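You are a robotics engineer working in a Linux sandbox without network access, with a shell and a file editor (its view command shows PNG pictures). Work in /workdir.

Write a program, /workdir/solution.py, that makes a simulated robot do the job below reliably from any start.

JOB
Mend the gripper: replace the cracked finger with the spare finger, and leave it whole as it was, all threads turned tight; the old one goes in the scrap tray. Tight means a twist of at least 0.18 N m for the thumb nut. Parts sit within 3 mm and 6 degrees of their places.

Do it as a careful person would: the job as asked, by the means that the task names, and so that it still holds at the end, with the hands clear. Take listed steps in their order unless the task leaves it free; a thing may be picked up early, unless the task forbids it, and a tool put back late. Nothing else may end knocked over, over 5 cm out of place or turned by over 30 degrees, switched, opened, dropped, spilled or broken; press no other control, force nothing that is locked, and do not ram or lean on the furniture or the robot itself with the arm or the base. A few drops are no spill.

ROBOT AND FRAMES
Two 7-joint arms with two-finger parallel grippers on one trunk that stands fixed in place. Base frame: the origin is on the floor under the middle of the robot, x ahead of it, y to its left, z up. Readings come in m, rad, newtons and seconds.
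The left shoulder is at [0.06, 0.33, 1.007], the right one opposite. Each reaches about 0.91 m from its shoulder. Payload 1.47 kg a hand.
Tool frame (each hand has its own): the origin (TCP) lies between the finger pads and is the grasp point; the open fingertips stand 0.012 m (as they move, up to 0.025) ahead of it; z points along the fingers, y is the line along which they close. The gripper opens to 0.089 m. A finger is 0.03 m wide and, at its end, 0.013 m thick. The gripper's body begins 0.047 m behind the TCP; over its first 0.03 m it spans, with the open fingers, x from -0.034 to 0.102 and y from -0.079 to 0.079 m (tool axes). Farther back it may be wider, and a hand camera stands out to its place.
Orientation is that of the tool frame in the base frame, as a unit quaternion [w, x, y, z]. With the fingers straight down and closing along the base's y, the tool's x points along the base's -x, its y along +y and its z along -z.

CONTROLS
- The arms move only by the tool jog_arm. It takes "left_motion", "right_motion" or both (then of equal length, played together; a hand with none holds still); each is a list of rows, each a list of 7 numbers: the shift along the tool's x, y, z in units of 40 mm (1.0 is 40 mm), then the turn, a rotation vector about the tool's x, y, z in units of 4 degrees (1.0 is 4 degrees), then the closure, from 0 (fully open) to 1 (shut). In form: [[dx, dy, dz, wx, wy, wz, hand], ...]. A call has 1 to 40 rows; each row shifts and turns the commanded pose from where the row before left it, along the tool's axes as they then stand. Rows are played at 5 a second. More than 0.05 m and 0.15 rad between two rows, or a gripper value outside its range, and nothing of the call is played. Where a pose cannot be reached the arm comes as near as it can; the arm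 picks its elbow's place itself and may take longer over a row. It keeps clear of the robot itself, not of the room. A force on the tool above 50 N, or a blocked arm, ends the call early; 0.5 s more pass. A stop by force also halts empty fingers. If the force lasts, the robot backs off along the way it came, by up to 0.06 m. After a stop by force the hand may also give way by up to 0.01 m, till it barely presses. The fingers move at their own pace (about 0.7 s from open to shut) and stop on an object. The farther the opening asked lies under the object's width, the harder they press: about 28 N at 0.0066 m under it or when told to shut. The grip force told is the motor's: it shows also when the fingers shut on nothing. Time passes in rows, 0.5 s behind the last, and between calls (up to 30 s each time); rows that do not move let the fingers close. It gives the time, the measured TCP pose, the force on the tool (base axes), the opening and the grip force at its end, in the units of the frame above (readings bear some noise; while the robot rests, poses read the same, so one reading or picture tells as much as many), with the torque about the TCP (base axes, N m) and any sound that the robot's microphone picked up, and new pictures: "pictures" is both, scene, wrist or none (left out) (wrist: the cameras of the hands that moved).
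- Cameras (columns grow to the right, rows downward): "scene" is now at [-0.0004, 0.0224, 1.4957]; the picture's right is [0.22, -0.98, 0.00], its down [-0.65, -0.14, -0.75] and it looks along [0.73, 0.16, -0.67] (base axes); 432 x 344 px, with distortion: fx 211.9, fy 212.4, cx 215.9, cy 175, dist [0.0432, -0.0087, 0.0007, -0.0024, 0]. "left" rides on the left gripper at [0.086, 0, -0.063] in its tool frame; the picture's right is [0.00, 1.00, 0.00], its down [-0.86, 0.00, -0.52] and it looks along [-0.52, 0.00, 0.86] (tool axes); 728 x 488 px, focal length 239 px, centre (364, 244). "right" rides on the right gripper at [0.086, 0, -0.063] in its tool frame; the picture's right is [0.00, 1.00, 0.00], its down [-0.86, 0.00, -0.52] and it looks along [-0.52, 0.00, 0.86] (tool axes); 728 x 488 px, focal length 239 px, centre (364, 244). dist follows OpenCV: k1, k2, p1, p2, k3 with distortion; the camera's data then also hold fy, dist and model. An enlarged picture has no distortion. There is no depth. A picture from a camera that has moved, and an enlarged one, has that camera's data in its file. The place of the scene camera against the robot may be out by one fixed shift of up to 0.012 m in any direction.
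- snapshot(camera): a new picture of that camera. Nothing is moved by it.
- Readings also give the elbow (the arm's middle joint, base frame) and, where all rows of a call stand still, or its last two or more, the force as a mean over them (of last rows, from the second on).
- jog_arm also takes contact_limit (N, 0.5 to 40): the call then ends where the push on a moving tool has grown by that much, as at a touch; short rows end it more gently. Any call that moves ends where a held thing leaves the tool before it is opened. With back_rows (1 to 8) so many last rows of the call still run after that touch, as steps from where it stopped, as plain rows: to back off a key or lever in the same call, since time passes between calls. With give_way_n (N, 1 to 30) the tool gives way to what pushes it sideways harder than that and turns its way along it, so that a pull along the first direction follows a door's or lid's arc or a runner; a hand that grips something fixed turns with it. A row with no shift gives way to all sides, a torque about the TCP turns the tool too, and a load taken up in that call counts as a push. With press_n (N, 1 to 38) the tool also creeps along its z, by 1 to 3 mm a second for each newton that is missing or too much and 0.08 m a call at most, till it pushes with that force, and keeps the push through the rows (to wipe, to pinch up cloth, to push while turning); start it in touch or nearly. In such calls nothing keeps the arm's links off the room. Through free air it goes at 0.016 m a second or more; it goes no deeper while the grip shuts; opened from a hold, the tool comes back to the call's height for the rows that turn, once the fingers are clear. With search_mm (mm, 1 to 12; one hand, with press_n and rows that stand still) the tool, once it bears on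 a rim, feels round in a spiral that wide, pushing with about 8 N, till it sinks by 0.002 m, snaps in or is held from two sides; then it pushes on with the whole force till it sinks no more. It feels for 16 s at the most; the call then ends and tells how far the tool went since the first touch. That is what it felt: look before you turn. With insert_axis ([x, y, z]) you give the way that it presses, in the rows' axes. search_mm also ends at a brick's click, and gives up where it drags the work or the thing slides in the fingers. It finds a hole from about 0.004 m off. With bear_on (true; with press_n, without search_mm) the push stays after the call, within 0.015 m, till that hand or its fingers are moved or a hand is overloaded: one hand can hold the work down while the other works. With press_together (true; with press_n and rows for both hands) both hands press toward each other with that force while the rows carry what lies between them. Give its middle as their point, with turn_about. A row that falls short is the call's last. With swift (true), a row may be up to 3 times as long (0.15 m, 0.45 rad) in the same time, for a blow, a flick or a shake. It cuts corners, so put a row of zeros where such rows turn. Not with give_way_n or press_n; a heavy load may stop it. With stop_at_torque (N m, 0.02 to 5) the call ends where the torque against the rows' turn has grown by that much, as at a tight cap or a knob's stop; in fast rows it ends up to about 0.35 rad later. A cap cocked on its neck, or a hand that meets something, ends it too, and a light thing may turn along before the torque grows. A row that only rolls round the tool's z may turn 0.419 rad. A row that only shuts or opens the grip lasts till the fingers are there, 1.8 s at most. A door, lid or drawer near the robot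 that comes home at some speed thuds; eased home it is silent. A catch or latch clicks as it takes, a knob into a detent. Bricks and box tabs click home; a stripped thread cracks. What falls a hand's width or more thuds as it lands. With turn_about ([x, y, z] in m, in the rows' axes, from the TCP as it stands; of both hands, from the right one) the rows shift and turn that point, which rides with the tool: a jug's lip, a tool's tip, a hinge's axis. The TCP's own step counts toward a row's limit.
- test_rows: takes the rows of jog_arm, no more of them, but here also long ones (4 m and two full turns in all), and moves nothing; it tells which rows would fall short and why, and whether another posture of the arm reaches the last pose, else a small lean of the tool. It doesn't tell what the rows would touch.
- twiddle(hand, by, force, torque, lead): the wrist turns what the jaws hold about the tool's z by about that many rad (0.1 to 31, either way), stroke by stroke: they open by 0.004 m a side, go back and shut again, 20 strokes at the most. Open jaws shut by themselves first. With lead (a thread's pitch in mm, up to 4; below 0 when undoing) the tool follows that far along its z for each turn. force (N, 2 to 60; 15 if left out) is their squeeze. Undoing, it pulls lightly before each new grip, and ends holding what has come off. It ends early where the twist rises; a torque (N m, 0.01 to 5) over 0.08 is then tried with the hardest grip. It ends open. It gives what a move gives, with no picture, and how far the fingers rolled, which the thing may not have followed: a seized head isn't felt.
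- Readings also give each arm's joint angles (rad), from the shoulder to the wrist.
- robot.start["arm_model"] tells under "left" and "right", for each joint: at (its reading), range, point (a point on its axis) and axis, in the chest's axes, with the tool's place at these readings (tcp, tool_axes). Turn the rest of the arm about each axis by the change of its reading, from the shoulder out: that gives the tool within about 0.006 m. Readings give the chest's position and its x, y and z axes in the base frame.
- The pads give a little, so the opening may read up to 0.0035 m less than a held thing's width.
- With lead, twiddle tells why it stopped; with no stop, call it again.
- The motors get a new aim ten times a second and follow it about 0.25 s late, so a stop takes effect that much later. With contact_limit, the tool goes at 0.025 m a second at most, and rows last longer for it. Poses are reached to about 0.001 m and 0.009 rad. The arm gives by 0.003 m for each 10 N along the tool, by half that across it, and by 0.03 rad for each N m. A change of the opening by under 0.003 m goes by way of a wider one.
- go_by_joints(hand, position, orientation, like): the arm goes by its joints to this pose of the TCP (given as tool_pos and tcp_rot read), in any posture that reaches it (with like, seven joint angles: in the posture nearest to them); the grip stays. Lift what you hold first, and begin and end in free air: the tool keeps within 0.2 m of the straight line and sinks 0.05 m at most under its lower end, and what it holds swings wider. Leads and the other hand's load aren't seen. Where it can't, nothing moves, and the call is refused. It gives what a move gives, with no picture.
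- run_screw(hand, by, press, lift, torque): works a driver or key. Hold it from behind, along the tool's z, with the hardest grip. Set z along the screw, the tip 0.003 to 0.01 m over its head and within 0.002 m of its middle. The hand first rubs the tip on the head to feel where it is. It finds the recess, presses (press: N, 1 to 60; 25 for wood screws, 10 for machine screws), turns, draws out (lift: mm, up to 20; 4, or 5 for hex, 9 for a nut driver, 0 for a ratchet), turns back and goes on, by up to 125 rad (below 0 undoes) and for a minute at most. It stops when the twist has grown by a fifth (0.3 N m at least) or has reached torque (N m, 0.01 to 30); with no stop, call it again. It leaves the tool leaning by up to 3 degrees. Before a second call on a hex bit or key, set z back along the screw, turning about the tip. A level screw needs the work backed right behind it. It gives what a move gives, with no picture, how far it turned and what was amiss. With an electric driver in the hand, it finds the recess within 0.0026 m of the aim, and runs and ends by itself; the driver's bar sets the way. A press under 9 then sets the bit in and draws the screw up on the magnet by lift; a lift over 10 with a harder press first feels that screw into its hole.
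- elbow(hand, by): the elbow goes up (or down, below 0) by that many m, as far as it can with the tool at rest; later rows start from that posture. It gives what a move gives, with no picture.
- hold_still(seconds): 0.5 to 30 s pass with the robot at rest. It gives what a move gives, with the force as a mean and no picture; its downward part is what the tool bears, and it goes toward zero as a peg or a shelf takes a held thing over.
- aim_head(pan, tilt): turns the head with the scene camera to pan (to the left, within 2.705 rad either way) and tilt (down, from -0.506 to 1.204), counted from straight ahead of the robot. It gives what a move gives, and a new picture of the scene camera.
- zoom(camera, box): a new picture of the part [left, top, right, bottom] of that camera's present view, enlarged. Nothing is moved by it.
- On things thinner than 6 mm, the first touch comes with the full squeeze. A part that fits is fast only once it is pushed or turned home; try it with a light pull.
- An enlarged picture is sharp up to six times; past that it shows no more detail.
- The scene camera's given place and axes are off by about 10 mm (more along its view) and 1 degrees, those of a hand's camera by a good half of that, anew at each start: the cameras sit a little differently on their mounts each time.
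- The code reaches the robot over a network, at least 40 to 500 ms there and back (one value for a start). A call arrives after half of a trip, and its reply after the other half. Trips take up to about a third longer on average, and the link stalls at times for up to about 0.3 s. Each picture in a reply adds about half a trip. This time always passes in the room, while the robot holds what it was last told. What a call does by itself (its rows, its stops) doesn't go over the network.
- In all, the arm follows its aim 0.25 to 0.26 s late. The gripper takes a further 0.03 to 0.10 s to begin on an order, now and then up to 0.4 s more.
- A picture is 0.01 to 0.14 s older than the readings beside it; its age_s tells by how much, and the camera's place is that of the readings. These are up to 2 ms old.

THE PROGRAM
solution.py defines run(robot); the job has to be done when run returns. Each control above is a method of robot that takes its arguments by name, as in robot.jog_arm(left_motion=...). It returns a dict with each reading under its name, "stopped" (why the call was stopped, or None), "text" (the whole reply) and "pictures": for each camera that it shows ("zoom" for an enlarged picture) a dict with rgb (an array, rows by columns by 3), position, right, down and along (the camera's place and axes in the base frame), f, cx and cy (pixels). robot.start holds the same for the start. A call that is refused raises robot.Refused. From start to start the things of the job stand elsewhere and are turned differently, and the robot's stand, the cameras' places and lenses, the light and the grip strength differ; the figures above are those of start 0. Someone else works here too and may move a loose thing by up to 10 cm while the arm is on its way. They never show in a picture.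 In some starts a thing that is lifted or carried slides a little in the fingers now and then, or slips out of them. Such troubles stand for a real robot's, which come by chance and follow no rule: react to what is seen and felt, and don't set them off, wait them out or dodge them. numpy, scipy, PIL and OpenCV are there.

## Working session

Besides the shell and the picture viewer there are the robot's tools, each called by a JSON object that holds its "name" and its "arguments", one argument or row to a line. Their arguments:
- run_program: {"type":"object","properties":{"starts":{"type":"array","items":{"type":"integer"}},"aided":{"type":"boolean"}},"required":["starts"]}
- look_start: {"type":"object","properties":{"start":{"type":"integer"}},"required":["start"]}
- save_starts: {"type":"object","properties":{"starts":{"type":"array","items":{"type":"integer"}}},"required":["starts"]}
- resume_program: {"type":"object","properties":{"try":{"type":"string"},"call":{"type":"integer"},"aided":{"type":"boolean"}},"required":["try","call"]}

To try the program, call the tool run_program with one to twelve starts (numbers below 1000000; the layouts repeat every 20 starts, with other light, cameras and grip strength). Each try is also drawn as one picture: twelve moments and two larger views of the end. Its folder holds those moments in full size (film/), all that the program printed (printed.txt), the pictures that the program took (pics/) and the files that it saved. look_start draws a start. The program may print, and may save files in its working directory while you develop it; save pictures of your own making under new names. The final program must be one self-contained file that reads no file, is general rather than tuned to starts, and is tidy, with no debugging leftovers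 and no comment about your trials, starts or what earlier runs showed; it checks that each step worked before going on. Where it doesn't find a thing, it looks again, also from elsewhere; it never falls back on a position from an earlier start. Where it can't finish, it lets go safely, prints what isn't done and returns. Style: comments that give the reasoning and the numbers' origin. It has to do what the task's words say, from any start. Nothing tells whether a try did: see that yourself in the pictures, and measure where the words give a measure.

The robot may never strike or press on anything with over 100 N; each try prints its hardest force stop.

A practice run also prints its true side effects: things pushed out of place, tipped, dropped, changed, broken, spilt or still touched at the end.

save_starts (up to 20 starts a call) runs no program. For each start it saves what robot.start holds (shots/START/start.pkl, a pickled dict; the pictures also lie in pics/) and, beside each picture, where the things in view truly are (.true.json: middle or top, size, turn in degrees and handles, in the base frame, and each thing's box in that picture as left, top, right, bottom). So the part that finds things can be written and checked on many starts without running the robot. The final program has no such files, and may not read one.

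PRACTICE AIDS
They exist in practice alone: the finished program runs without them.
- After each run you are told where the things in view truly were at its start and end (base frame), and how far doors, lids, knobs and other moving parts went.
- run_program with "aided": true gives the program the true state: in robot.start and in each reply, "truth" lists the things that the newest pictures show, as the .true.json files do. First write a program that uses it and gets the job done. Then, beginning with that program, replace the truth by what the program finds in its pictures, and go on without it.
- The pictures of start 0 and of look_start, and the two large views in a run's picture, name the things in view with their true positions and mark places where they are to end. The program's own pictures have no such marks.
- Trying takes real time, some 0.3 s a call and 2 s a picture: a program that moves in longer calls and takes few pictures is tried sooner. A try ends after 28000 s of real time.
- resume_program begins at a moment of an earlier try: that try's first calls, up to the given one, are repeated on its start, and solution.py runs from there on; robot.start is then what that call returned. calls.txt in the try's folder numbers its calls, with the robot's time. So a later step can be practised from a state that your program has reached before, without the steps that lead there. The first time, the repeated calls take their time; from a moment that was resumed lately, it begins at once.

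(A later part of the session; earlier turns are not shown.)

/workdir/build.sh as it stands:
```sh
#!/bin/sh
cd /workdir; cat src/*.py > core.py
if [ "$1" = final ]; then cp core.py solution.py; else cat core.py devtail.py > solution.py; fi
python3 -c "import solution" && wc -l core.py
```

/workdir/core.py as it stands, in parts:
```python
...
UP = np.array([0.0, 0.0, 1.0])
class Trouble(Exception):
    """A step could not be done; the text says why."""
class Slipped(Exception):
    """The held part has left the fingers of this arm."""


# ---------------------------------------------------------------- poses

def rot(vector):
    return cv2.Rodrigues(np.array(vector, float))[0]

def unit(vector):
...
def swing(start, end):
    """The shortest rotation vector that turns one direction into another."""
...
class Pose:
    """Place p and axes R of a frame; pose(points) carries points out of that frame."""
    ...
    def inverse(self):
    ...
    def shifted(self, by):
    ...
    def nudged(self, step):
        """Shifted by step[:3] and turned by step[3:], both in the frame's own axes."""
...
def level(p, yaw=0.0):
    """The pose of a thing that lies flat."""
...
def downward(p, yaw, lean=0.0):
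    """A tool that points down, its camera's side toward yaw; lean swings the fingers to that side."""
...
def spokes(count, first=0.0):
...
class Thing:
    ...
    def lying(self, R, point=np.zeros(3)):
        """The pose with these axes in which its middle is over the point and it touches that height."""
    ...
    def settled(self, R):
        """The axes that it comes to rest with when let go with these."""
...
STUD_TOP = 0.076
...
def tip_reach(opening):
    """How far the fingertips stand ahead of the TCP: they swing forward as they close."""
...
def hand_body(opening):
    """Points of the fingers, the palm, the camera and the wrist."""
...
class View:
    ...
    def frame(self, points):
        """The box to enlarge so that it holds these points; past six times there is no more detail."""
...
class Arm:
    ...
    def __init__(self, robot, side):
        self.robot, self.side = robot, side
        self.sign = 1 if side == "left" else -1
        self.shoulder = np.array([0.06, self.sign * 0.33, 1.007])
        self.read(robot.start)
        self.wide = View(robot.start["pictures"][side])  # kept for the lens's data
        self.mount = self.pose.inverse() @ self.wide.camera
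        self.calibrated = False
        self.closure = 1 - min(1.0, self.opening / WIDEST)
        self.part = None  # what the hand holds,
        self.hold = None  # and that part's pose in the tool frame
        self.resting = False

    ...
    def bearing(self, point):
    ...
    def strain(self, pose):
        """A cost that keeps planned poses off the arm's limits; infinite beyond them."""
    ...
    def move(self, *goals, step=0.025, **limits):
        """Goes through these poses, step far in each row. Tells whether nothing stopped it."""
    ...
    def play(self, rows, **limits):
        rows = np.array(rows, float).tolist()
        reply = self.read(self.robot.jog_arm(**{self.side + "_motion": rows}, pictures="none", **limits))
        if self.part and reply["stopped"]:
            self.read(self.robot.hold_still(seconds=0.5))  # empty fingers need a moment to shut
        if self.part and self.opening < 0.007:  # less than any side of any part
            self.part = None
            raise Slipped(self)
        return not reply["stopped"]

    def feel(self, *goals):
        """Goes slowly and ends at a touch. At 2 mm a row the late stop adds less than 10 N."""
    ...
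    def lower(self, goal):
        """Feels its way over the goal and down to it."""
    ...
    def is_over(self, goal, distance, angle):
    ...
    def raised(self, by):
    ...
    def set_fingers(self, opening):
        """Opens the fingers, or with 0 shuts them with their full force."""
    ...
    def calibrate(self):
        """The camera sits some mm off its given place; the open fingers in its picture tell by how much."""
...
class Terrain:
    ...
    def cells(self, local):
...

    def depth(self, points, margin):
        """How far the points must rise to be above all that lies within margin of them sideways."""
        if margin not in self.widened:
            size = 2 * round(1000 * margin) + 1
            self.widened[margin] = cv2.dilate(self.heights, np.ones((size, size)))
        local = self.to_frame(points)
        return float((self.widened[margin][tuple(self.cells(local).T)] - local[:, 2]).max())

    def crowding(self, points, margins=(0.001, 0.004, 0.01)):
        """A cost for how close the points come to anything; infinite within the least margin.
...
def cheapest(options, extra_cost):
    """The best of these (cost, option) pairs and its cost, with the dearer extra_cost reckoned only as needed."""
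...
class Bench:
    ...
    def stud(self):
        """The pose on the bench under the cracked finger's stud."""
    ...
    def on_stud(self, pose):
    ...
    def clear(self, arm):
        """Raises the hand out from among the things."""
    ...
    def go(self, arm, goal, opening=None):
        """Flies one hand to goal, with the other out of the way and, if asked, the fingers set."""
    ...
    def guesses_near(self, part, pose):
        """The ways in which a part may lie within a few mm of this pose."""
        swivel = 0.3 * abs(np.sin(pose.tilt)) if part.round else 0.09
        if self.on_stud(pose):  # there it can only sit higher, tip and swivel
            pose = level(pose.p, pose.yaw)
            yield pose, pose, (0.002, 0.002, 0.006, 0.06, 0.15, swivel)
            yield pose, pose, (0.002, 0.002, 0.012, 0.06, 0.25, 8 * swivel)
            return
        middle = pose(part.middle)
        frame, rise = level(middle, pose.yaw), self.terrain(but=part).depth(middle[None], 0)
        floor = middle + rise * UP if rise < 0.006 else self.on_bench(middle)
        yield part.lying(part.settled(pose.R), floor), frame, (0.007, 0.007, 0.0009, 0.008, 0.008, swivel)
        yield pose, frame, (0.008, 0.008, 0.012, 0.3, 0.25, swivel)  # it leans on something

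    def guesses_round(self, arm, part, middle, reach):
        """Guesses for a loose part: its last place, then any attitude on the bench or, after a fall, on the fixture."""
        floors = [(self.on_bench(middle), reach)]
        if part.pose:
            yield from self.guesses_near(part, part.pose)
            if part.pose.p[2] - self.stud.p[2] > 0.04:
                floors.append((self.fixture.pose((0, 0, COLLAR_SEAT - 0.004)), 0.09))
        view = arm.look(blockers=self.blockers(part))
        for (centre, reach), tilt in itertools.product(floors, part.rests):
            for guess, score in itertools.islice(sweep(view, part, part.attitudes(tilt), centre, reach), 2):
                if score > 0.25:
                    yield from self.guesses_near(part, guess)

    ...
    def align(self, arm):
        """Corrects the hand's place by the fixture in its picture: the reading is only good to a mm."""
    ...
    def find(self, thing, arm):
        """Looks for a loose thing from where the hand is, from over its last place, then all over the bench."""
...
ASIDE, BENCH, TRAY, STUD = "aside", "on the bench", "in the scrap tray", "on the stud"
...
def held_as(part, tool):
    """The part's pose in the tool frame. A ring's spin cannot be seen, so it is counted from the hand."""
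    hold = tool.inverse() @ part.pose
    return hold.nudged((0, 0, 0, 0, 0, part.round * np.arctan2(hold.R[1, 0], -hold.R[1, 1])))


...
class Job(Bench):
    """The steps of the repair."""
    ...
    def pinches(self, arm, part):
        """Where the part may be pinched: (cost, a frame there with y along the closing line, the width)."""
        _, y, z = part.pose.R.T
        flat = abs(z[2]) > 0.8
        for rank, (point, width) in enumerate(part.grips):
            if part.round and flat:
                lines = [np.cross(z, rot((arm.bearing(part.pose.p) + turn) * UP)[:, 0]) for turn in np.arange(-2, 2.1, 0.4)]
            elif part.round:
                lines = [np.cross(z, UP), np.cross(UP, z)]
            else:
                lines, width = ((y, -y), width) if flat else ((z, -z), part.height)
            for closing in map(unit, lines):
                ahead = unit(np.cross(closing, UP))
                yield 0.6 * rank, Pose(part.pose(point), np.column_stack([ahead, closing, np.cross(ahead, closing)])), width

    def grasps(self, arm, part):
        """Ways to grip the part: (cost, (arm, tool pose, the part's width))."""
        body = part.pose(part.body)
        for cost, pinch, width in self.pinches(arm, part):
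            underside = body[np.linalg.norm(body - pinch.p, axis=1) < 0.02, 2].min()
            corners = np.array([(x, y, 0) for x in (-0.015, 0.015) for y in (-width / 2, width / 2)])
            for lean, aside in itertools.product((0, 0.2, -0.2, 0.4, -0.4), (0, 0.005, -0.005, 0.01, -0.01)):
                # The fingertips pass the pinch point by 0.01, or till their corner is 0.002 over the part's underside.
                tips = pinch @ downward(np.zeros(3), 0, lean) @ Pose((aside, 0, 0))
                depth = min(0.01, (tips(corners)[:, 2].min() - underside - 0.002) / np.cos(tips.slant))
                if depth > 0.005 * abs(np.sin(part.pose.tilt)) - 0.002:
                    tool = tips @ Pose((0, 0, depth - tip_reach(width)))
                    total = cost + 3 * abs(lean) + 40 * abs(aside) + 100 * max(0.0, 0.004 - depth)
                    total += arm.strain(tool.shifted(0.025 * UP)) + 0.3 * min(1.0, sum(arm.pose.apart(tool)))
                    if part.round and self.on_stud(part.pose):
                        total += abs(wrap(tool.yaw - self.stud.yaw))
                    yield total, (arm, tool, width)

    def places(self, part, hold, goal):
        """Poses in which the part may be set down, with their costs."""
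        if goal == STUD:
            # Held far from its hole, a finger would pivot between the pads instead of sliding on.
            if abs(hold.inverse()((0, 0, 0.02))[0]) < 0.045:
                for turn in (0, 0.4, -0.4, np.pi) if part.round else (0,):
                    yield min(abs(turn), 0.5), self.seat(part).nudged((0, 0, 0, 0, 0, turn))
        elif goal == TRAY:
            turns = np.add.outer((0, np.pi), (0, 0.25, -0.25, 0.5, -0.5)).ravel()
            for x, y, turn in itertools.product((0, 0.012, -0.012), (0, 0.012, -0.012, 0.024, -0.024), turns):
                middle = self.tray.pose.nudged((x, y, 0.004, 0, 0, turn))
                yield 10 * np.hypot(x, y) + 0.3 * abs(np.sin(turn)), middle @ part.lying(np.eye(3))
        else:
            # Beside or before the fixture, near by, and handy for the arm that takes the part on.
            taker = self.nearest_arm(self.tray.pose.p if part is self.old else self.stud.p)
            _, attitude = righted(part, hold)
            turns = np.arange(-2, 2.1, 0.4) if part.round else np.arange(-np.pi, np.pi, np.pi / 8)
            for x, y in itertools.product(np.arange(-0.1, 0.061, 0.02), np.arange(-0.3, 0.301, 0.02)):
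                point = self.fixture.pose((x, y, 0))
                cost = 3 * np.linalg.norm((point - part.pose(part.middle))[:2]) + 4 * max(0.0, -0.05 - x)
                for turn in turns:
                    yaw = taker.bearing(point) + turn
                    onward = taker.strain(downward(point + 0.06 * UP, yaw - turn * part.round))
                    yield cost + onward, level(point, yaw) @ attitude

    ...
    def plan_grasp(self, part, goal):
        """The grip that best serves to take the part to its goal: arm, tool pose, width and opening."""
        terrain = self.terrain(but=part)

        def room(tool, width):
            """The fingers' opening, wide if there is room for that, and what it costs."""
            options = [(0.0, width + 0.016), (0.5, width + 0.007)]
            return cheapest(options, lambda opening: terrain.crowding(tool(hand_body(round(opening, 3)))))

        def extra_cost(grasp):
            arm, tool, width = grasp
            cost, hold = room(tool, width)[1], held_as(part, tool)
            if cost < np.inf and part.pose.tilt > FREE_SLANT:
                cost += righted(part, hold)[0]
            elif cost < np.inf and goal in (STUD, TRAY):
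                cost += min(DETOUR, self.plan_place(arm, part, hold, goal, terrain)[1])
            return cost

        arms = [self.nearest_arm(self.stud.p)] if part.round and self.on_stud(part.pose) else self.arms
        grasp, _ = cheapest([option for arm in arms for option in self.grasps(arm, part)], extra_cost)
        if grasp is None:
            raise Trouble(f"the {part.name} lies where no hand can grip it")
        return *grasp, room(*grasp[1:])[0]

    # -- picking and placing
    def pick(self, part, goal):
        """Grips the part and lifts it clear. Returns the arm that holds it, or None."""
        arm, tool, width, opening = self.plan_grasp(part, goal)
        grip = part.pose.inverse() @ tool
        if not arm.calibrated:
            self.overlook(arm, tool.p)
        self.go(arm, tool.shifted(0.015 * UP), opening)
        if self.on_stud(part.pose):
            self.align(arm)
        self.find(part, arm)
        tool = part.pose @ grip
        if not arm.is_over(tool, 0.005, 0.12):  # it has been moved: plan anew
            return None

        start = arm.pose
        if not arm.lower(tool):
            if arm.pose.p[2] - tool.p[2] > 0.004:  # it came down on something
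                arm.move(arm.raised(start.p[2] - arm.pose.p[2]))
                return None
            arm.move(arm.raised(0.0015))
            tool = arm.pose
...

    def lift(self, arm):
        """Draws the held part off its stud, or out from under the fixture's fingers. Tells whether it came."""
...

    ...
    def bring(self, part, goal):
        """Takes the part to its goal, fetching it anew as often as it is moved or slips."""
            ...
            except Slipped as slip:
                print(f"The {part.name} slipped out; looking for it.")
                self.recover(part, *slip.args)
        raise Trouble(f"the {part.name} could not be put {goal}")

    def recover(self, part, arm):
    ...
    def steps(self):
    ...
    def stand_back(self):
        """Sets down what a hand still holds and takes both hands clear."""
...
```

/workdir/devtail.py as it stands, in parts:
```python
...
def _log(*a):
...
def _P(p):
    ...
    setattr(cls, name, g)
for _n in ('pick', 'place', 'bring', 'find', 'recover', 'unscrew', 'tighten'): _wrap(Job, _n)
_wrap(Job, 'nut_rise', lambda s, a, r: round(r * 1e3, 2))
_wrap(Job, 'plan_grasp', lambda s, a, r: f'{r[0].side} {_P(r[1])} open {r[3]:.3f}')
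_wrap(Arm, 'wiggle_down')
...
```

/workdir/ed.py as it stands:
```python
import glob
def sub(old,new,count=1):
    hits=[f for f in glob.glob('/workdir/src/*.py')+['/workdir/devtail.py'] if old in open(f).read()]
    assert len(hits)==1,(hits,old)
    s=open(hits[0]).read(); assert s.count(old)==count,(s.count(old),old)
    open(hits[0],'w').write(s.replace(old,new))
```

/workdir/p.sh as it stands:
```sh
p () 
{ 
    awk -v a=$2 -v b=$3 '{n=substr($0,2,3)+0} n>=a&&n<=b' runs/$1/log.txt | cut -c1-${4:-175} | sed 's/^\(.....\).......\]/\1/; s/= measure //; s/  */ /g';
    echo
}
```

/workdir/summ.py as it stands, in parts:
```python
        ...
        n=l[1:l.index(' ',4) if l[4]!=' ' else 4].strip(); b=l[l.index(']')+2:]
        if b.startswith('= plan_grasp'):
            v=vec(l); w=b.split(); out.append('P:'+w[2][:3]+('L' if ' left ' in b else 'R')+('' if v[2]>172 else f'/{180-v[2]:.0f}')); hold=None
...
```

{"name": "run_program", "arguments": {
  "starts": [0,1,2,4,8,9,11,12]
}}

```text
start 0: the program ran to its end; ended at 368 s after 131 calls; force stops 0; side effects: none; picture: runs/026_start0/film.png
truly, at the start (base frame, m): orange finger middle [0.62, 0.136, 0.794], turned -90.0 degrees; spare finger middle [0.541, -0.102, 0.746], turned -169.0 degrees; clamp collar middle [0.657, 0.064, 0.804], turned -90.0 degrees; thumb nut middle [0.657, 0.136, 0.817], turned -90.0 degrees; thumb nut middle [0.657, 0.064, 0.817], turned -90.0 degrees; cracked finger middle [0.62, 0.064, 0.794], turned -90.0 degrees; scrap tray top [0.66, 0.34, 0.744], turned 90.0 degrees; scrap tray middle [0.66, 0.34, 0.754], turned -90.0 degrees
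truly, at the end (base frame, m): orange finger middle [0.62, 0.136, 0.794], turned -90.0 degrees; clamp collar middle [0.657, 0.136, 0.804], turned -90.0 degrees; spare finger middle [0.541, -0.102, 0.746], turned -169.0 degrees; clamp collar middle [0.618, -0.101, 0.744], turned -126.0 degrees; thumb nut middle [0.657, 0.136, 0.817], turned -90.0 degrees; thumb nut middle [0.659, -0.015, 0.753], turned -84.0 degrees; cracked finger middle [0.667, 0.338, 0.75], turned -90.0 degrees; scrap tray top [0.66, 0.34, 0.744], turned 90.0 degrees; scrap tray middle [0.66, 0.34, 0.754], turned -90.0 degrees
The thumb nut slipped out; looking for it.
Stopped, as the thumb nut lies where no hand can grip it. Not done: fit the spare finger; put the collar on; put the thumb nut on; turn the thumb nut tight.

start 1: the program ran to its end; ended at 620 s after 204 calls; force stops 0; side effects: none; picture: runs/026_start1/film.png
truly, at the start (base frame, m): orange finger middle [0.621, 0.136, 0.794], turned -90.0 degrees; clamp collar middle [0.657, 0.136, 0.804], turned -90.0 degrees; spare finger middle [0.68, -0.135, 0.746], turned 57.0 degrees; clamp collar middle [0.657, 0.064, 0.804], turned -90.0 degrees; thumb nut middle [0.657, 0.136, 0.817], turned -90.0 degrees; thumb nut middle [0.657, 0.064, 0.817], turned -90.0 degrees; cracked finger middle [0.621, 0.064, 0.794], turned -90.0 degrees; scrap tray top [0.66, 0.34, 0.744], turned 90.0 degrees; scrap tray middle [0.66, 0.34, 0.754], turned -90.0 degrees
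truly, at the end (base frame, m): orange finger middle [0.621, 0.136, 0.794], turned -90.0 degrees; spare finger middle [0.621, 0.064, 0.794], turned -90.0 degrees; clamp collar middle [0.658, 0.064, 0.804], turned -89.0 degrees; thumb nut middle [0.657, 0.136, 0.817], turned -90.0 degrees; thumb nut middle [0.657, 0.064, 0.817], turned 136.0 degrees; cracked finger middle [0.662, 0.341, 0.75], turned -90.0 degrees; scrap tray top [0.66, 0.34, 0.744], turned 90.0 degrees; scrap tray middle [0.66, 0.34, 0.754], turned -90.0 degrees
The thumb nut slipped out; looking for it.
The gripper is mended.

start 2: the program ran to its end; ended at 370 s after 105 calls; force stops 0; side effects: gr worn was dropped, not set down; picture: runs/026_start2/film.png
truly, at the start (base frame, m): orange finger middle [0.62, 0.036, 0.794], turned -90.0 degrees; clamp collar middle [0.657, 0.036, 0.804], turned -90.0 degrees; spare finger middle [0.603, -0.207, 0.746], turned 105.0 degrees; clamp collar middle [0.657, -0.036, 0.804], turned -90.0 degrees; thumb nut middle [0.657, 0.036, 0.817], turned -90.0 degrees; thumb nut middle [0.657, -0.036, 0.817], turned -90.0 degrees; cracked finger middle [0.621, -0.036, 0.794], turned -90.0 degrees; scrap tray top [0.66, 0.24, 0.744], turned 90.0 degrees; scrap tray middle [0.66, 0.24, 0.754], turned -90.0 degrees
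truly, at the end (base frame, m): orange finger middle [0.62, 0.036, 0.794], turned -90.0 degrees; clamp collar middle [0.657, 0.036, 0.804], turned -90.0 degrees; spare finger middle [0.603, -0.207, 0.746], turned 105.0 degrees; clamp collar middle [0.578, -0.12, 0.744], turned -94.0 degrees; thumb nut middle [0.657, 0.036, 0.817], turned -90.0 degrees; thumb nut middle [0.718, -0.139, 0.749], turned -64.0 degrees; cracked finger middle [0.668, 0.101, 0.75], turned -78.0 degrees; scrap tray top [0.66, 0.24, 0.744], turned 90.0 degrees; scrap tray middle [0.66, 0.24, 0.754], turned -90.0 degrees
The cracked finger slipped out; looking for it.
Stopped, as the cracked finger lies where no hand can grip it. Not done: put the cracked finger in the scrap tray; fit the spare finger; put the collar on; put the thumb nut on; turn the thumb nut tight.

start 4: the program ran to its end; ended at 245 s after 51 calls; force stops 2, the hardest at 50 N; side effects: none; picture: runs/026_start4/film.png
truly, at the start (base frame, m): orange finger middle [0.67, 0.036, 0.794], turned -90.0 degrees; clamp collar middle [0.707, 0.036, 0.804], turned -90.0 degrees; spare finger middle [0.651, -0.196, 0.746], turned 121.0 degrees; clamp collar middle [0.707, -0.036, 0.804], turned -90.0 degrees; thumb nut middle [0.707, 0.036, 0.817], turned -90.0 degrees; thumb nut middle [0.707, -0.036, 0.817], turned -90.0 degrees; cracked finger middle [0.671, -0.036, 0.794], turned -90.0 degrees; scrap tray top [0.71, 0.24, 0.744], turned 90.0 degrees
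truly, at the end (base frame, m): orange finger middle [0.67, 0.036, 0.794], turned -90.0 degrees; clamp collar middle [0.707, 0.036, 0.804], turned -90.0 degrees; spare finger middle [0.651, -0.196, 0.746], turned 121.0 degrees; clamp collar middle [0.707, -0.036, 0.804], turned -90.0 degrees; thumb nut middle [0.707, 0.036, 0.817], turned -90.0 degrees; thumb nut middle [0.707, -0.036, 0.823], turned -85.0 degrees; cracked finger middle [0.671, -0.036, 0.794], turned -90.0 degrees; scrap tray top [0.71, 0.24, 0.744], turned 90.0 degrees; scrap tray middle [0.71, 0.24, 0.754], turned -90.0 degrees; leaflet middle [1.022, 0.018, 0.873], turned -99.0 degrees
Stopped, as the right arm was stopped on its way. Not done: take the thumb nut off; take the collar off; put the cracked finger in the scrap tray; fit the spare finger; put the collar on; put the thumb nut on; turn the thumb nut tight.
The right hand could not stand back as planned: the right arm was stopped on its way
The right hand could not stand back as planned: <<run_path>.Arm object at 0x7f5277b62710>

start 8: the program ran to its end; ended at 417 s after 173 calls; force stops 0; side effects: gr worn was dropped, not set down; picture: runs/026_start8/film.png
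truly, at the start (base frame, m): orange finger middle [0.621, 0.036, 0.794], turned -90.0 degrees; clamp collar middle [0.657, 0.036, 0.804], turned -90.0 degrees; spare finger middle [0.737, -0.186, 0.746], turned 130.0 degrees; clamp collar middle [0.657, -0.036, 0.804], turned -90.0 degrees; thumb nut middle [0.657, 0.036, 0.817], turned -90.0 degrees; thumb nut middle [0.657, -0.036, 0.817], turned -90.0 degrees; cracked finger middle [0.621, -0.036, 0.794], turned -90.0 degrees; scrap tray top [0.66, 0.24, 0.744], turned 90.0 degrees
truly, at the end (base frame, m): orange finger middle [0.621, 0.036, 0.794], turned -90.0 degrees; clamp collar middle [0.657, 0.036, 0.804], turned -90.0 degrees; spare finger middle [0.737, -0.186, 0.746], turned 130.0 degrees; clamp collar middle [0.577, -0.12, 0.744], turned -95.0 degrees; thumb nut middle [0.657, 0.036, 0.817], turned -90.0 degrees; thumb nut middle [0.657, -0.14, 0.749], turned -80.0 degrees; cracked finger middle [0.632, 0.008, 0.752], turned 93.0 degrees; scrap tray top [0.66, 0.24, 0.744], turned 90.0 degrees; scrap tray middle [0.66, 0.24, 0.754], turned -90.0 degrees
The cracked finger slipped out; looking for it.
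Stopped, as the cracked finger lies where no hand can grip it. Not done: put the cracked finger in the scrap tray; fit the spare finger; put the collar on; put the thumb nut on; turn the thumb nut tight.

start 9: the program ran to its end; ended at 706 s after 225 calls; force stops 0; side effects: none; picture: runs/026_start9/film.png
truly, at the start (base frame, m): orange finger middle [0.62, 0.036, 0.794], turned -90.0 degrees; clamp collar middle [0.657, 0.036, 0.804], turned -90.0 degrees; spare finger middle [0.718, -0.199, 0.746], turned 125.0 degrees; clamp collar middle [0.657, -0.036, 0.804], turned -90.0 degrees; thumb nut middle [0.657, 0.036, 0.817], turned -90.0 degrees; thumb nut middle [0.657, -0.036, 0.817], turned -90.0 degrees; cracked finger middle [0.621, -0.036, 0.794], turned -90.0 degrees; scrap tray top [0.66, 0.24, 0.744], turned 90.0 degrees; scrap tray middle [0.66, 0.24, 0.754], turned -90.0 degrees
truly, at the end (base frame, m): orange finger middle [0.62, 0.036, 0.794], turned -90.0 degrees; clamp collar middle [0.657, 0.036, 0.804], turned -90.0 degrees; spare finger middle [0.62, -0.036, 0.794], turned -90.0 degrees; clamp collar middle [0.657, -0.035, 0.804], turned -97.0 degrees; thumb nut middle [0.657, 0.036, 0.817], turned -90.0 degrees; thumb nut middle [0.657, -0.036, 0.817], turned -94.0 degrees; cracked finger middle [0.641, 0.205, 0.75], turned -91.0 degrees; scrap tray top [0.66, 0.24, 0.744], turned 90.0 degrees; scrap tray middle [0.66, 0.24, 0.754], turned -90.0 degrees
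The cracked finger slipped out; looking for it.
The cracked finger slipped out; looking for it.
The spare finger slipped out; looking for it.
The collar slipped out; looking for it.
The gripper is mended.

start 11: the program ran to its end; ended at 681 s after 221 calls; force stops 0; side effects: none; picture: runs/026_start11/film.png
truly, at the start (base frame, m): orange finger middle [0.67, 0.036, 0.794], turned -90.0 degrees; clamp collar middle [0.707, 0.036, 0.804], turned -90.0 degrees; spare finger middle [0.585, -0.112, 0.746], turned -107.0 degrees; clamp collar middle [0.707, -0.036, 0.804], turned -90.0 degrees; thumb nut middle [0.707, 0.036, 0.817], turned -90.0 degrees; thumb nut middle [0.707, -0.036, 0.817], turned -90.0 degrees; cracked finger middle [0.671, -0.036, 0.794], turned -90.0 degrees; scrap tray top [0.71, 0.24, 0.744], turned 90.0 degrees; scrap tray middle [0.71, 0.24, 0.754], turned -90.0 degrees
truly, at the end (base frame, m): orange finger middle [0.67, 0.036, 0.794], turned -90.0 degrees; spare finger middle [0.671, -0.037, 0.794], turned -88.0 degrees; clamp collar middle [0.708, -0.035, 0.804], turned -92.0 degrees; thumb nut middle [0.707, 0.036, 0.817], turned -90.0 degrees; thumb nut middle [0.707, -0.036, 0.817], turned 46.0 degrees; cracked finger middle [0.708, 0.241, 0.75], turned -90.0 degrees; scrap tray top [0.71, 0.24, 0.744], turned 90.0 degrees
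The spare finger slipped out; looking for it.
The thumb nut slipped out; looking for it.
The gripper is mended.

start 12: the program ran to its end; ended at 610 s after 197 calls; force stops 0; side effects: none; picture: runs/026_start12/film.png
truly, at the start (base frame, m): orange finger middle [0.62, 0.086, 0.794], turned -90.0 degrees; clamp collar middle [0.657, 0.086, 0.804], turned -90.0 degrees; spare finger middle [0.574, -0.115, 0.746], turned -42.0 degrees; clamp collar middle [0.657, 0.014, 0.804], turned -90.0 degrees; thumb nut middle [0.657, 0.086, 0.817], turned -90.0 degrees; thumb nut middle [0.657, 0.014, 0.817], turned -90.0 degrees; cracked finger middle [0.62, 0.014, 0.794], turned -90.0 degrees; scrap tray top [0.66, 0.29, 0.744], turned 90.0 degrees
truly, at the end (base frame, m): orange finger middle [0.62, 0.086, 0.794], turned -90.0 degrees; clamp collar middle [0.657, 0.086, 0.804], turned -90.0 degrees; spare finger middle [0.621, 0.014, 0.794], turned -90.0 degrees; clamp collar middle [0.658, 0.014, 0.804], turned -34.0 degrees; thumb nut middle [0.657, 0.086, 0.817], turned -90.0 degrees; thumb nut middle [0.657, 0.014, 0.817], turned -104.0 degrees; cracked finger middle [0.664, 0.29, 0.75], turned -90.0 degrees; scrap tray top [0.66, 0.29, 0.744], turned 90.0 degrees; scrap tray middle [0.66, 0.29, 0.754], turned -90.0 degrees
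The collar slipped out; looking for it.
The gripper is mended.
```

```bash
cd /workdir && python3 summ.py runs/026_* | cut -c1-420; . ./p.sh; p 026_start4 34 52 260; grep -h DROP runs/026_*/log.txt | cut -c1-90
```

```text
026_start0 131 tw-14 tw-14 tw-4. T@38(z98) T@41(z98) T@44(z98) DROP@46:thu OFF@48 [-2.2 -0.2 -2.9] 0.137 T@49(z96) T@58(z99) T@61(z98) DROP@66:thu RECOVER@68 tilt@78:thu90 P:colL tilt@88:thu90 tilt@96:thu86 P:craL P:thuL/23 tilt@125:thu90 P:thuL/12 tilt@130:thu90 | gri0.89 spa0.86 thu0.50 col0.98 cra0.73 tray0.44
026_start1 204 tw-14 tw-14 tw-5. T@38(z99) T@41(z99) T@44(z99) DROP@49:thu RECOVER@51 tilt@59:thu180 P:colL none@69:tray T@71(z26) P:craL OFF@79 [ 2.3 -0.7 -3.8] 0.004 P:thuR/23 tilt@94:thu180 tilt@98:thu180 tilt@101:thu97 tilt@104:thu97 tilt@108:thu90 P:thuR tilt@110:thu90 tilt@114:thu90 tilt@117:thu29 P:spaR P:colL P:thuL T@167(z99) tw14. tw14. tw8.0! tw0.0! | gri0.88 spa0.83 thu0.69 col0.86 cra0.80 tray0.40
026_start2 105 tw-14 tw-14 tw-5. T@39(z99) T@42(z100) T@45(z100) T@48(z100) T@57(z98) P:colR none@78:thu P:craL DROP@94:cra RECOVER@96 tilt@104:cra22 OFF@105 [-4.7 0.2 0.2] 0.006 | gri0.88 spa0.86 thu0.75 col0.94 cra0.74 tray0.59
026_start4 51 tw-14 tw-14 tw-7. OFF@39 [ 0.  0. -4.6] 0.002 STOP@41: row 3 (right hand): the force on the tool passed its limit at 50 N (t T@43(z102) SLID@45[3.6 0.  2.6]-0 STOP@46: row 4 (right hand): the force on the tool passed its limit at 50 N (t T@48(z104)  | gri0.92 spa0.95 thu0.81 tray0.72
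026_start8 173 none@9:spa tw-14 tw-14 tw-4. T@41(z98) DROP@43:thu OFF@45 [2.2 0.8 0.1] 0.465 T@46(z99) T@49(z99) T@52(z100) T@61(z98) DROP@63:thu OFF@65 [ 0. -0. -0.7] 0.564 T@66(z98) T@69(z98) T@72(z99) T@81(z98) P:colR none@103:spa P:craL DROP@130:cra RECOVER@132 none@150:cra none@165:cra | gri0.90 spa0.89 thu0.87 col0.97 cra0.44 tray0.76
026_start9 225 none@9:spa tw-14 tw-14 tw-7. T@41(z99) P:colR none@63:spa P:craL DROP@78:cra SOUND@79 RECOVER@80 P:craL DROP@93:cra RECOVER@95 P:spaR DROP@107:spa RECOVER@109 P:spaR P:spaR P:colR DROP@152:col RECOVER@154 P:colR P:thuR tw14. tw14. tw7.8! tw0.2! | gri0.90 spa0.75 thu0.81 col0.90 cra0.88 tray0.66
026_start11 221 tw-14 tw-14 tw-8. none@42:spa P:colR P:craL P:spaR T@93(z100) DROP@99:spa RECOVER@101  P:colR P:thuR DROP@130:thu RECOVER@132 tilt@140:thu180 P:thuR/12 tilt@143:thu180 tilt@147:thu180 tilt@149:thu108 tilt@158:thu53 P:thuR tilt@160:thu53 tilt@164:thu53 DROP@165:thu OFF@167 [22.3 9.2 -4.7] 0.94 tilt@168:thu54 SLID@168[0.2 0.2 8.6]1 P:thuR T@184(z102) tw14. tw14. tw7.8! tw0.0! | gri0.88 spa0.68 thu0.73 c
026_start12 197 tw-14 tw-14 tw-7. T@41(z27) P:colL DROP@53:col RECOVER@55 P:craL P:colL P:spaR OFF@99 [-4. -0.3 -2.5] 0.007 OFF@101 [-3.7 0.9 -2.8] 0.002 T@113(z82) WIGGLE@116  P:colL P:thuL OFF@156 [-0.2 -0.3 -4.5] 0.0 tw14. tw14. tw8.0! tw0.5! tw0.0! | gri0.89 spa0.76 thu0.71 col0.32 cra0.77 tray0.35
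[ 34 223.8] jog r ri=8 [ 2.5 -3.5 122.9] y-0.1 t179.8 F [0 0 0] w 41.7 
[ 35 223.8] right gripper 0.93 [ 0.8 35. -1.5] y-0.1 t0.3
[ 36 223.8] right thumb nut 0.97 [-0. 0.1 74.4] y0.0 t0.5
[ 36 223.8] = nut_rise right 6.37
[ 37 227.9] jog r ri=15 co=6 [ 1.2 0.2 99.5] y0.3 t179.9 F [0 0 0] w 41.7 
[ 38 229.1] jog r ri=2 [ 1.2 -0.1 100.4] y0.2 t179.9 F [-1 -3 1] w 25.8 
[ 39 230.3] jog r ri=3 co=6 [ 1.2 -0.1 100.4] y0.2 t179.8 F [ 1 -2 -4] w 25.8 
[ 39 230.3] = OFF [ 0. 0. -4.6] 0.002
[ 39 230.3] > place right aside
[ 40 230.3] right thumb nut 0.82 [ 1.3 -0.2 74.8] y0.2 t0.5
[ 40 230.3] = inspect right True [ 0.1 -0. 25.6] pitch 0.5
[ 41 232.3] jog r ri=10 [ -4.2 0.9 102.5] y0.3 t179.9 F [ 3 -2 -2] w 24.9 stopped in row 3 (right hand): the force on the tool passed its limit at 50 N (the readings are from after the stop) stops so far: 1, the hardest at 50 N
[ 43 234.9] jog r ri=11 co=6 [ -4.3 0.9 102.5] y0.3 t180.0 F [ 3 0 -2] w 24.9 stopped in row 4 (right hand): TOUCH stops so far: 1, the hardest at 50 N
[ 44 236.0] > place right on the bench
[ 45 236.0] right thumb nut 0.81 [-0.6 0.9 74.3] y0.3 t0.3
[ 45 236.0] = inspect right True [ 3.7 -0. 28.2] pitch 0.3
[ 46 238.2] jog r ri=10 [-11.9 0.4 103.5] y0.7 t179.3 F [ 4 0 -2] w 24.9 stopped in row 4 (right hand): the force on the tool passed its limit at 50 N (the readings are from after the stop) stops so far: 2, the hardest at 50 N
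[ 48 240.8] jog r ri=11 co=6 [-11.9 0.4 103.5] y0.7 t179.3 F [ 1 1 -1] w 24.9 stopped in row 5 (right hand): TOUCH stops so far: 2, the hardest at 50 N
[ 50 243.4] jog r ri=38 [-28.9 -22.5 112.1] y0.4 t178.7 F [ 1 -1 1] w 0.0 stopped in row 4 (right hand): the held thing left the tool stops so far: 2, the hardest at 50 N
[ 51 244.5] stud [706.5 -36. 739.1] 0.07410389184029247

[ 46  228.4] DROP thumb nut [-0.7  0.9 73.1] y112.3 t0.2
[ 66  263.6] DROP thumb nut [-15.3 -80.9  31. ] y-6.1 t0.3
[ 49  233.8] DROP thumb nut [ -8.6 -44.8  76.4] y53.7 t1.0
[ 99  336.9] DROP spare finger [-1.7  0.5 54.9] y0.1 t0.3
[130  382.2] DROP thumb nut [  1.7 -89.3  28.5] y-6.0 t0.3
[165  442.1] DROP thumb nut [  -2.9 -124.3   15. ] y22.2 t53.3
[ 53  248.5] DROP collar [ -1.4 122.5  94. ] y-10.7 t0.6
[ 94  348.4] DROP cracked finger [ 18.1 110.4  94.3] y-0.6 t1.9
[ 43  227.2] DROP thumb nut [-1.1  0.6 73.4] y13.2 t0.3
[ 63  258.2] DROP thumb nut [-0.2 -0.  73.3] y7.6 t0.1
[130  360.2] DROP cracked finger [ 8.5 56.  95.3] y0.9 t1.7
[ 78  316.9] DROP cracked finger [-0.5 -0.6 83.4] y0.2 t0.3
[ 93  344.4] DROP cracked finger [-49.5 242.   35.7] y-177.0 t0.4
[107  373.9] DROP spare finger [  36.  -188.9    9.9] y-133.0 t0.2
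[152  450.7] DROP collar [-100.4  -85.4   19.9] y-0.2 t0.7
```

```bash
cd /workdir && . ./p.sh; p 026_start0 118 131 150 | grep -v jog; p 026_start2 96 104 200|tail -4; ls runs/026_start0/fit1[23]*.jpg runs/026_start2/fit10*.jpg runs/026_start8/fit1[3-7]*.jpg | xargs -n1 basename | tr '\n' ' '; p 026_start8 132 173 220 | grep -v jog
```

```text
[119 346.0] > find thumb nut left
[125 346.0] left thumb nut 0.53 s0.04 s0.32 0.47 0.43 s0.05 s0.34 0.40 0.50 s0.07 s0.33 0.44 0.42 s0.08 [ 16.2 -77.5 13.3] y-84.3 t90.1
[125 346.0] > pick thumb nut on the bench
[125 346.0] = plan_grasp thumb nut on the bench left [ -9.2 -80.1 29.8] y5.7 t168.5 open 0.042
[126 356.0] > find thumb nut left
[130 356.0] left thumb nut 0.58 0.56 s0.33 0.34 0.48 s0.06 s0.27 0.39 0.60 s0.04 s0.33 0.98 [ -7.3 -79. 12.8] y95.5 t89.9
[130 356.0] > pick thumb nut on the bench
[131 368.1] stud [657.5 64.1 739.7] 0.2959676336983254

[ 99 356.7] > find cracked finger left
[104 356.7] left cracked finger 0.10 0.22 s0.50 0.36 0.37 s0.47 0.38 0.91 [ 48.9 142.7 3. ] y11.7 t21.5
[104 356.7] > pick cracked finger in the scrap tray

fit120.jpg fit120b.jpg fit122.jpg fit122b.jpg fit123.jpg fit123b.jpg fit124.jpg fit124b.jpg fit125.jpg fit125b.jpg fit127.jpg fit127b.jpg fit129.jpg fit129b.jpg fit130.jpg fit130b.jpg fit130c.jpg fit100.jpg fit101.jpg fit103.jpg fit103b.jpg fit104.jpg fit104b.jpg fit136.jpg fit137.jpg fit139.jpg fit139b.jpg fit140.jpg fit140b.jpg fit141.jpg fit141b.jpg fit142.jpg fit142b.jpg fit143.jpg fit144.jpg fit145.jpg fit146.jpg fit147.jpg fit148.jpg fit149.jpg fit150.jpg fit152.jpg fit153.jpg fit155.jpg fit155b.jpg fit156.jpg fit156b.jpg fit157.jpg fit157b.jpg fit158.jpg fit158b.jpg fit159.jpg fit159b.jpg fit160.jpg fit161.jpg fit162.jpg fit163.jpg fit164.jpg fit165.jpg fit168.jpg fit169.jpg fit171.jpg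 fit171b.jpg fit172.jpg fit172b.jpg [132 362.9] > recover cracked finger left
[135 366.6] > find cracked finger left
[150 366.6] left cracked finger 0.31 0.39 s0.42 0.39 0.52 s0.38 0.21 0.23 s0.50 0.34 0.31 s0.45 0.00 0.54 None
[151 381.2] = calibrate left True [ 93. 0.2 -72.2]
[165 381.2] left cracked finger 0.35 0.23 s0.39 0.17 0.29 s0.39 0.26 0.26 s0.43 0.18 0.28 s0.41 0.23 0.18 None
[167 406.3] = calibrate right True [ 90.1 -5.4 -63.7]
[172 406.3] right cracked finger 0.00 0.24 s0.45 0.37 0.43 s0.38 0.65 0.73 [10.8 44.7 8.8] y2.8 t8.8
[172 406.3] > pick cracked finger in the scrap tray
[173 417.0] stud [657.6 -36.4 739.4] 0.041674789043717526
```

```bash
cd /workdir && python3 mont.py 3 0.55 runs/026_start0/fit125.jpg runs/026_start0/fit130c.jpg runs/026_start2/fit104b.jpg runs/026_start8/fit172b.jpg runs/026_start8/fit150.jpg runs/026_start0/fit120.jpg; grep -E 'thumb nut +[0-9s]' runs/026_start0/log.txt | sed -n '12,30p' | cut -c1-160
```

```text
(no output)
```

View /workdir/v/m.png

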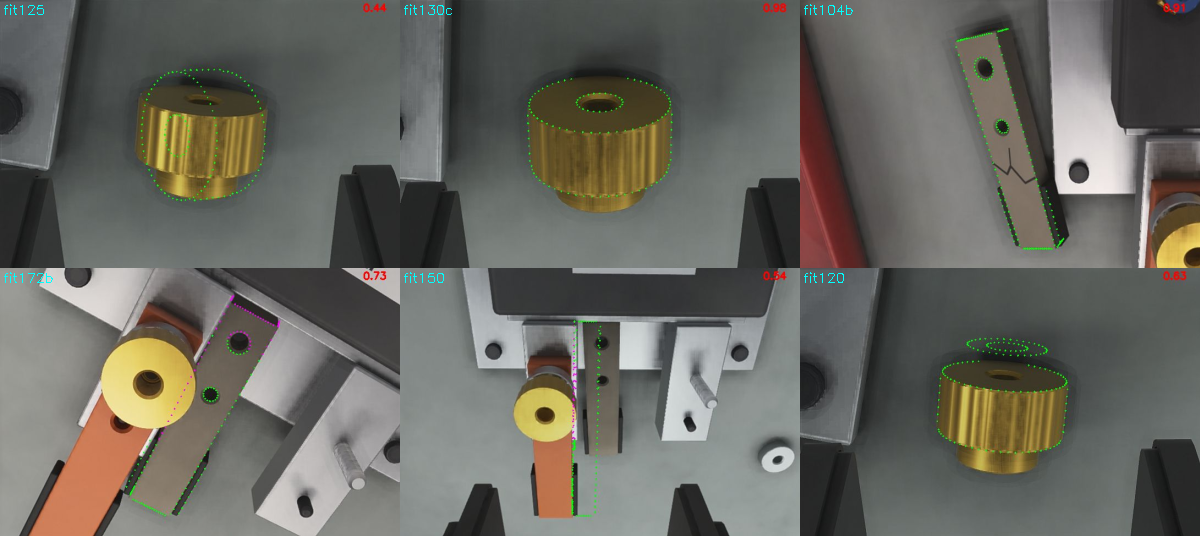

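```bash
cd /workdir && python3 - <<'E'
from ed import sub
# --- the lift must be seen to happen
sub('''        if self.on_stud(part.pose):
            return arm.feel(arm.raised(self.stud.p[2] + STUD_TOP + 0.004 - body[:, 2].min()))
''','''        if self.on_stud(part.pose):  # over a shorter way the arm's own give would hide a nut that is still caught
            above = arm.raised(max(0.011, self.stud.p[2] + STUD_TOP + 0.004 - body[:, 2].min()))
            return arm.feel(above) and above.p[2] - arm.pose.p[2] < 0.006
''')
sub('''    """The held part has left the fingers of this arm."""
''','''    """The held part has left the fingers of this arm."""

    def __init__(self, arm):
        super().__init__(f"the {arm.part.name} slipped out")
        self.arm, arm.part = arm, None
''')
sub('''            self.part = None
            raise Slipped(self)''','''            raise Slipped(self)''')
sub('''                print(f"The {part.name} slipped out; looking for it.")
                self.recover(part, *slip.args)''','''                print(f"Searching, as {slip}.")
                self.recover(part, slip.arm)''')
# --- end for end
sub('''        yield part.lying(part.settled(pose.R), floor), frame, (0.007, 0.007, 0.0009, 0.008, 0.008, swivel)
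''','''        lying = part.lying(part.settled(pose.R), floor)
        head = level(lying(part.grips[0][0]))
        for turn in (0, np.pi) if part.round and swivel > 0.1 else (0,):  # on its side the nut looks much alike either way
            yield head @ level(np.zeros(3), turn) @ head.inverse() @ lying, frame, (0.007, 0.007, 0.0009, 0.008, 0.008, swivel)
''')
sub("centre, reach), 2):","centre, reach), 3):")
# --- level closing lines, shallower grips
sub('''    """The part's pose in the tool frame. A ring's spin cannot be seen, so it is counted from the hand."""
    hold = tool.inverse() @ part.pose
    return hold.nudged((0, 0, 0, 0, 0, part.round * np.arctan2(hold.R[1, 0], -hold.R[1, 1])))
''','''    """The part's pose in the tool frame, once the pads have squared it up."""
    hold = tool.inverse() @ part.pose
    closing = hold.R[1]  # in the part's axes; a ring's spin cannot be seen, so it is counted from the hand
    hold = hold.nudged((0, 0, 0, 0, 0, part.round * np.arctan2(closing[0], -closing[1])))
    face = hold.R[:, np.abs(hold.R[1]).argmax()]
    pinch = Pose((0, 0, tip_reach(0.02) - 0.005))
    return pinch @ Pose(np.zeros(3), rot(swing(face, (0, np.sign(face[1]), 0)))) @ pinch.inverse() @ hold
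''')
sub('''        """Where the part may be pinched: (cost, a frame there with y along the closing line, the width)."""
        _, y, z = part.pose.R.T
        flat = abs(z[2]) > 0.8
        for rank, (point, width) in enumerate(part.grips):
            if part.round and flat:
                lines = [np.cross(z, rot((arm.bearing(part.pose.p) + turn) * UP)[:, 0]) for turn in np.arange(-2, 2.1, 0.4)]
            elif part.round:
                lines = [np.cross(z, UP), np.cross(UP, z)]
            else:
                lines, width = ((y, -y), width) if flat else ((z, -z), part.height)
            for closing in map(unit, lines):
                ahead = unit(np.cross(closing, UP))
                yield 0.6 * rank, Pose(part.pose(point), np.column_stack([ahead, closing, np.cross(ahead, closing)])), width
''','''        """Where the part may be pinched: (cost, a level frame there with y along the closing line, the width)."""
        axis = part.pose.R[:, 2 if part.round else 0]
        flat = abs(part.pose.R[2, 2]) > 0.8
        if part.round and flat:
            yaws = arm.bearing(part.pose.p) + np.arange(-2, 2.1, 0.4)
        else:
            yaws = np.arctan2(axis[1], axis[0]) + np.array([0, np.pi])
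        for (rank, (point, width)), yaw in itertools.product(enumerate(part.grips), yaws):
            yield 0.6 * rank, level(part.pose(point), yaw), width if part.round or flat else part.height
''')
sub('''            corners = np.array([(x, y, 0) for x in (-0.015, 0.015) for y in (-width / 2, width / 2)])
            for lean, aside in itertools.product((0, 0.2, -0.2, 0.4, -0.4), (0, 0.005, -0.005, 0.01, -0.01)):
                # The fingertips pass the pinch point by 0.01, or till their corner is 0.002 over the part's underside.
                tips = pinch @ downward(np.zeros(3), 0, lean) @ Pose((aside, 0, 0))
                depth = min(0.01, (tips(corners)[:, 2].min() - underside - 0.002) / np.cos(tips.slant))
                if depth > 0.005 * abs(np.sin(part.pose.tilt)) - 0.002:
                    tool = tips @ Pose((0, 0, depth - tip_reach(width)))
                    total = cost + 3 * abs(lean) + 40 * abs(aside) + 100 * max(0.0, 0.004 - depth)
''','''            for lean, aside in itertools.product((0, 0.2, -0.2, 0.4, -0.4), (0, 0.005, -0.005, 0.01, -0.01)):
                # The fingertips pass the pinch point by 0.01 or till their corner is 0.002 over the part's
                # underside; by less if something low lies beside it.
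                tips = pinch @ downward(np.zeros(3), 0, lean) @ Pose((aside, 0, 0))
                deepest = min(0.01, (tips.p[2] - 0.015 * abs(np.sin(lean)) - underside - 0.002) / np.cos(lean))
                for depth in np.arange(deepest, 0.005 * abs(np.sin(part.pose.tilt)) - 0.002, -0.003):
                    tool = tips @ Pose((0, 0, depth - tip_reach(width)))
                    total = cost + 3 * abs(lean) + 40 * abs(aside) + 100 * max(deepest - depth, 0.004 - depth)
''')
sub('''        grip = part.pose.inverse() @ tool
''','''        grip = level(part.pose.p, part.pose.yaw).inverse() @ tool
''')
sub('''        tool = part.pose @ grip
        if not arm.is_over(tool, 0.005, 0.12):  # it has been moved: plan anew
''','''        tool = level(part.pose.p, part.pose.yaw) @ grip
        if not arm.is_over(tool, 0.005, 0.12) or abs(part.pose.tilt - tilt) > 0.15:  # it has been moved: plan anew
''')
sub('''        grip = level(part.pose.p, part.pose.yaw).inverse() @ tool
''','''        grip, tilt = level(part.pose.p, part.pose.yaw).inverse() @ tool, part.pose.tilt
''')
# --- park on the cracked finger's side
sub('''                cost = 3 * np.linalg.norm((point - part.pose(part.middle))[:2]) + 4 * max(0.0, -0.05 - x)
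''','''                cost = 3 * np.linalg.norm((point - part.pose(part.middle))[:2]) + 4 * max(0.0, -0.05 - x) + (y * self.side < 0)
''')
sub('''            # Beside or before the fixture, near by, and handy for the arm that takes the part on.''',
'''            # Near by, on the stud's side of the fixture, and handy for the arm that takes the part on.''')
# --- raking
sub('''        """The grip that best serves to take the part to its goal: arm, tool pose, width and opening."""''',
'''        """The grip that best serves to take the part to its goal: arm, tool pose, width and opening; or None."""''')
sub('''        if grasp is None:
            raise Trouble(f"the {part.name} lies where no hand can grip it")
        return *grasp, room(*grasp[1:])[0]
''','''        return grasp and (*grasp, room(*grasp[1:])[0])

    def drags(self, part, terrain):
        """Ways to drag the part under the shut fingertips: (cost, (arm, tool pose, shift))."""
        body = part.pose(part.body)
        for (point, _), shift in itertools.product(part.grips, 0.03 * spokes(8) @ self.stud.R.T):
            point = part.pose(point)
            point[2] = body[np.linalg.norm(body - point, axis=1) < 0.015, 2].max()
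            cost = sum(np.mean(terrain.depths(body + far * shift, margin) > 0.005) * weight
                       for far, margin, weight in ((0.3, 0, 10), (1, 0, 10), (1, 0.02, 2), (1, 0.04, 2)))
            for arm, turn, (x, y) in itertools.product(self.arms, range(4), ((0, 0), (0.01, 0), (-0.01, 0), (0, 0.008), (0, -0.008))):
                tool = downward(point, self.stud.yaw + turn * np.pi / 2) @ Pose((x, y, -tip_reach(0)))
                yield cost + arm.strain(tool) + 40 * np.hypot(x, y), (arm, tool, shift)
''')
sub('''        arm, tool, width, opening = self.plan_grasp(part, goal)
''','''        grasp = self.plan_grasp(part, goal)
        if grasp is None:
            self.drag_out(part)
            return None
        arm, tool, width, opening = grasp
''')
sub('''    def lift(self, arm):''','''    def drag_out(self, part):
        """Draws a part that has fallen too close to something toward the open, with a light press."""
        terrain = self.terrain(but=part)
        drag, _ = cheapest(self.drags(part, terrain), lambda drag: terrain.crowding(
            np.vstack([drag[1](hand_body(0)) + far * drag[2] for far in (0, 0.5, 1)])))
        if drag is None:
            raise Trouble(f"the {part.name} lies where no hand can get at it")
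        arm, tool, shift = drag
        self.go(arm, tool.shifted(0.015 * UP), 0.002)
        self.align(arm)
        arm.lower(tool.shifted(0.001 * UP))
        arm.move(arm.pose, arm.pose, arm.pose.shifted(shift), step=0.003, press_n=6)
        part.pose = part.pose.shifted(shift)
        self.clear(arm)
        arm.set_fingers(0.06)
        self.find(part, arm)

    def lift(self, arm):''')
sub('''    def depth(self, points, margin):
        """How far the points must rise to be above all that lies within margin of them sideways."""''','''    def depths(self, points, margin):
        """How far each point must rise to be above all that lies within margin of it sideways."""''')
sub('''        return float((self.widened[margin][tuple(self.cells(local).T)] - local[:, 2]).max())
''','''        return self.widened[margin][tuple(self.cells(local).T)] - local[:, 2]

    def depth(self, points, margin):
        return float(self.depths(points, margin).max())
''')
sub("lambda s, a, r: f'{r[0].side} {_P(r[1])} open {r[3]:.3f}')","lambda s, a, r: f'{r[0].side} {_P(r[1])} open {r[3]:.3f}' if r else 'None')")
sub("'recover', 'unscrew'","'recover', 'drag_out', 'unscrew'")
E
sed -i "s/        if b.startswith('= plan_grasp'):/        if b.startswith('> drag_out'): out.append(f'DRAG@{n}')\n        elif b.startswith('= plan_grasp') and 'None' in b: pass\n        elif b.startswith('= plan_grasp'):/" summ.py
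cat > exp_spots.py <<'E'

# drops at chosen places (stud frame), each followed by the program's own recovery
def _run(robot):
    job = Job(robot)
    for arm in job.arms: arm.calibrate()
    rng = np.random.default_rng(int(abs(job.arms[0].mount.p[0]) * 1e7) + SEED)
    try:
        for name, step in job.steps()[:3]: step()
        if rng.random() < 0.7: job.bring(job.old, TRAY)
    except Trouble as why: _log('FAIL early', why); return
    parts = [job.nut, job.collar, job.spare] + [job.old] * (not job.on_stud(job.old.pose))
    for trial in range(TRIALS):
        if not parts: break
        part = parts[rng.integers(len(parts))]; arm = None
        try:
            for _ in range(4): arm = arm or job.pick(part, BENCH)
            if not arm: raise Trouble('no pick')
            x, y = rng.uniform(-0.02, 0.03), rng.uniform(-0.06, 0.0) if part.round else rng.uniform(-0.06, 0.14)
            if part.round and rng.random() < 0.3: y = rng.uniform(0, 0.03)
            job.go(arm, level(job.stud((x, y, 0.02)), job.stud.yaw + rng.uniform(-0.5, 0.5)) @ arm.hold.inverse())
            _log('DROP', part.name, _P(arm.pose @ arm.hold)); t0 = _N[0]
            arm.set_fingers(arm.opening + 0.012); arm.set_fingers(0); job.recover(part, arm)
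            at = _P(part.pose); job.bring(part, BENCH)
            _log('RESULT ok', part.name, at, t0, _N[0] - t0)
        except Slipped as why:
            _log('RESULT slipped', why); job.recover(part, why.arm)
        except Trouble as why:
            _log('RESULT FAIL', why, _P(part.pose)); parts.remove(part)
            for a in job.arms:
                if a.part: a.set_fingers(0.06)
    job.stand_back()
SEED, TRIALS = 1, 7
E
./build.sh; cat core.py devtail.py exp_spots.py > solution.py; python3 -c "import solution"
```

```text
1502 core.py
```

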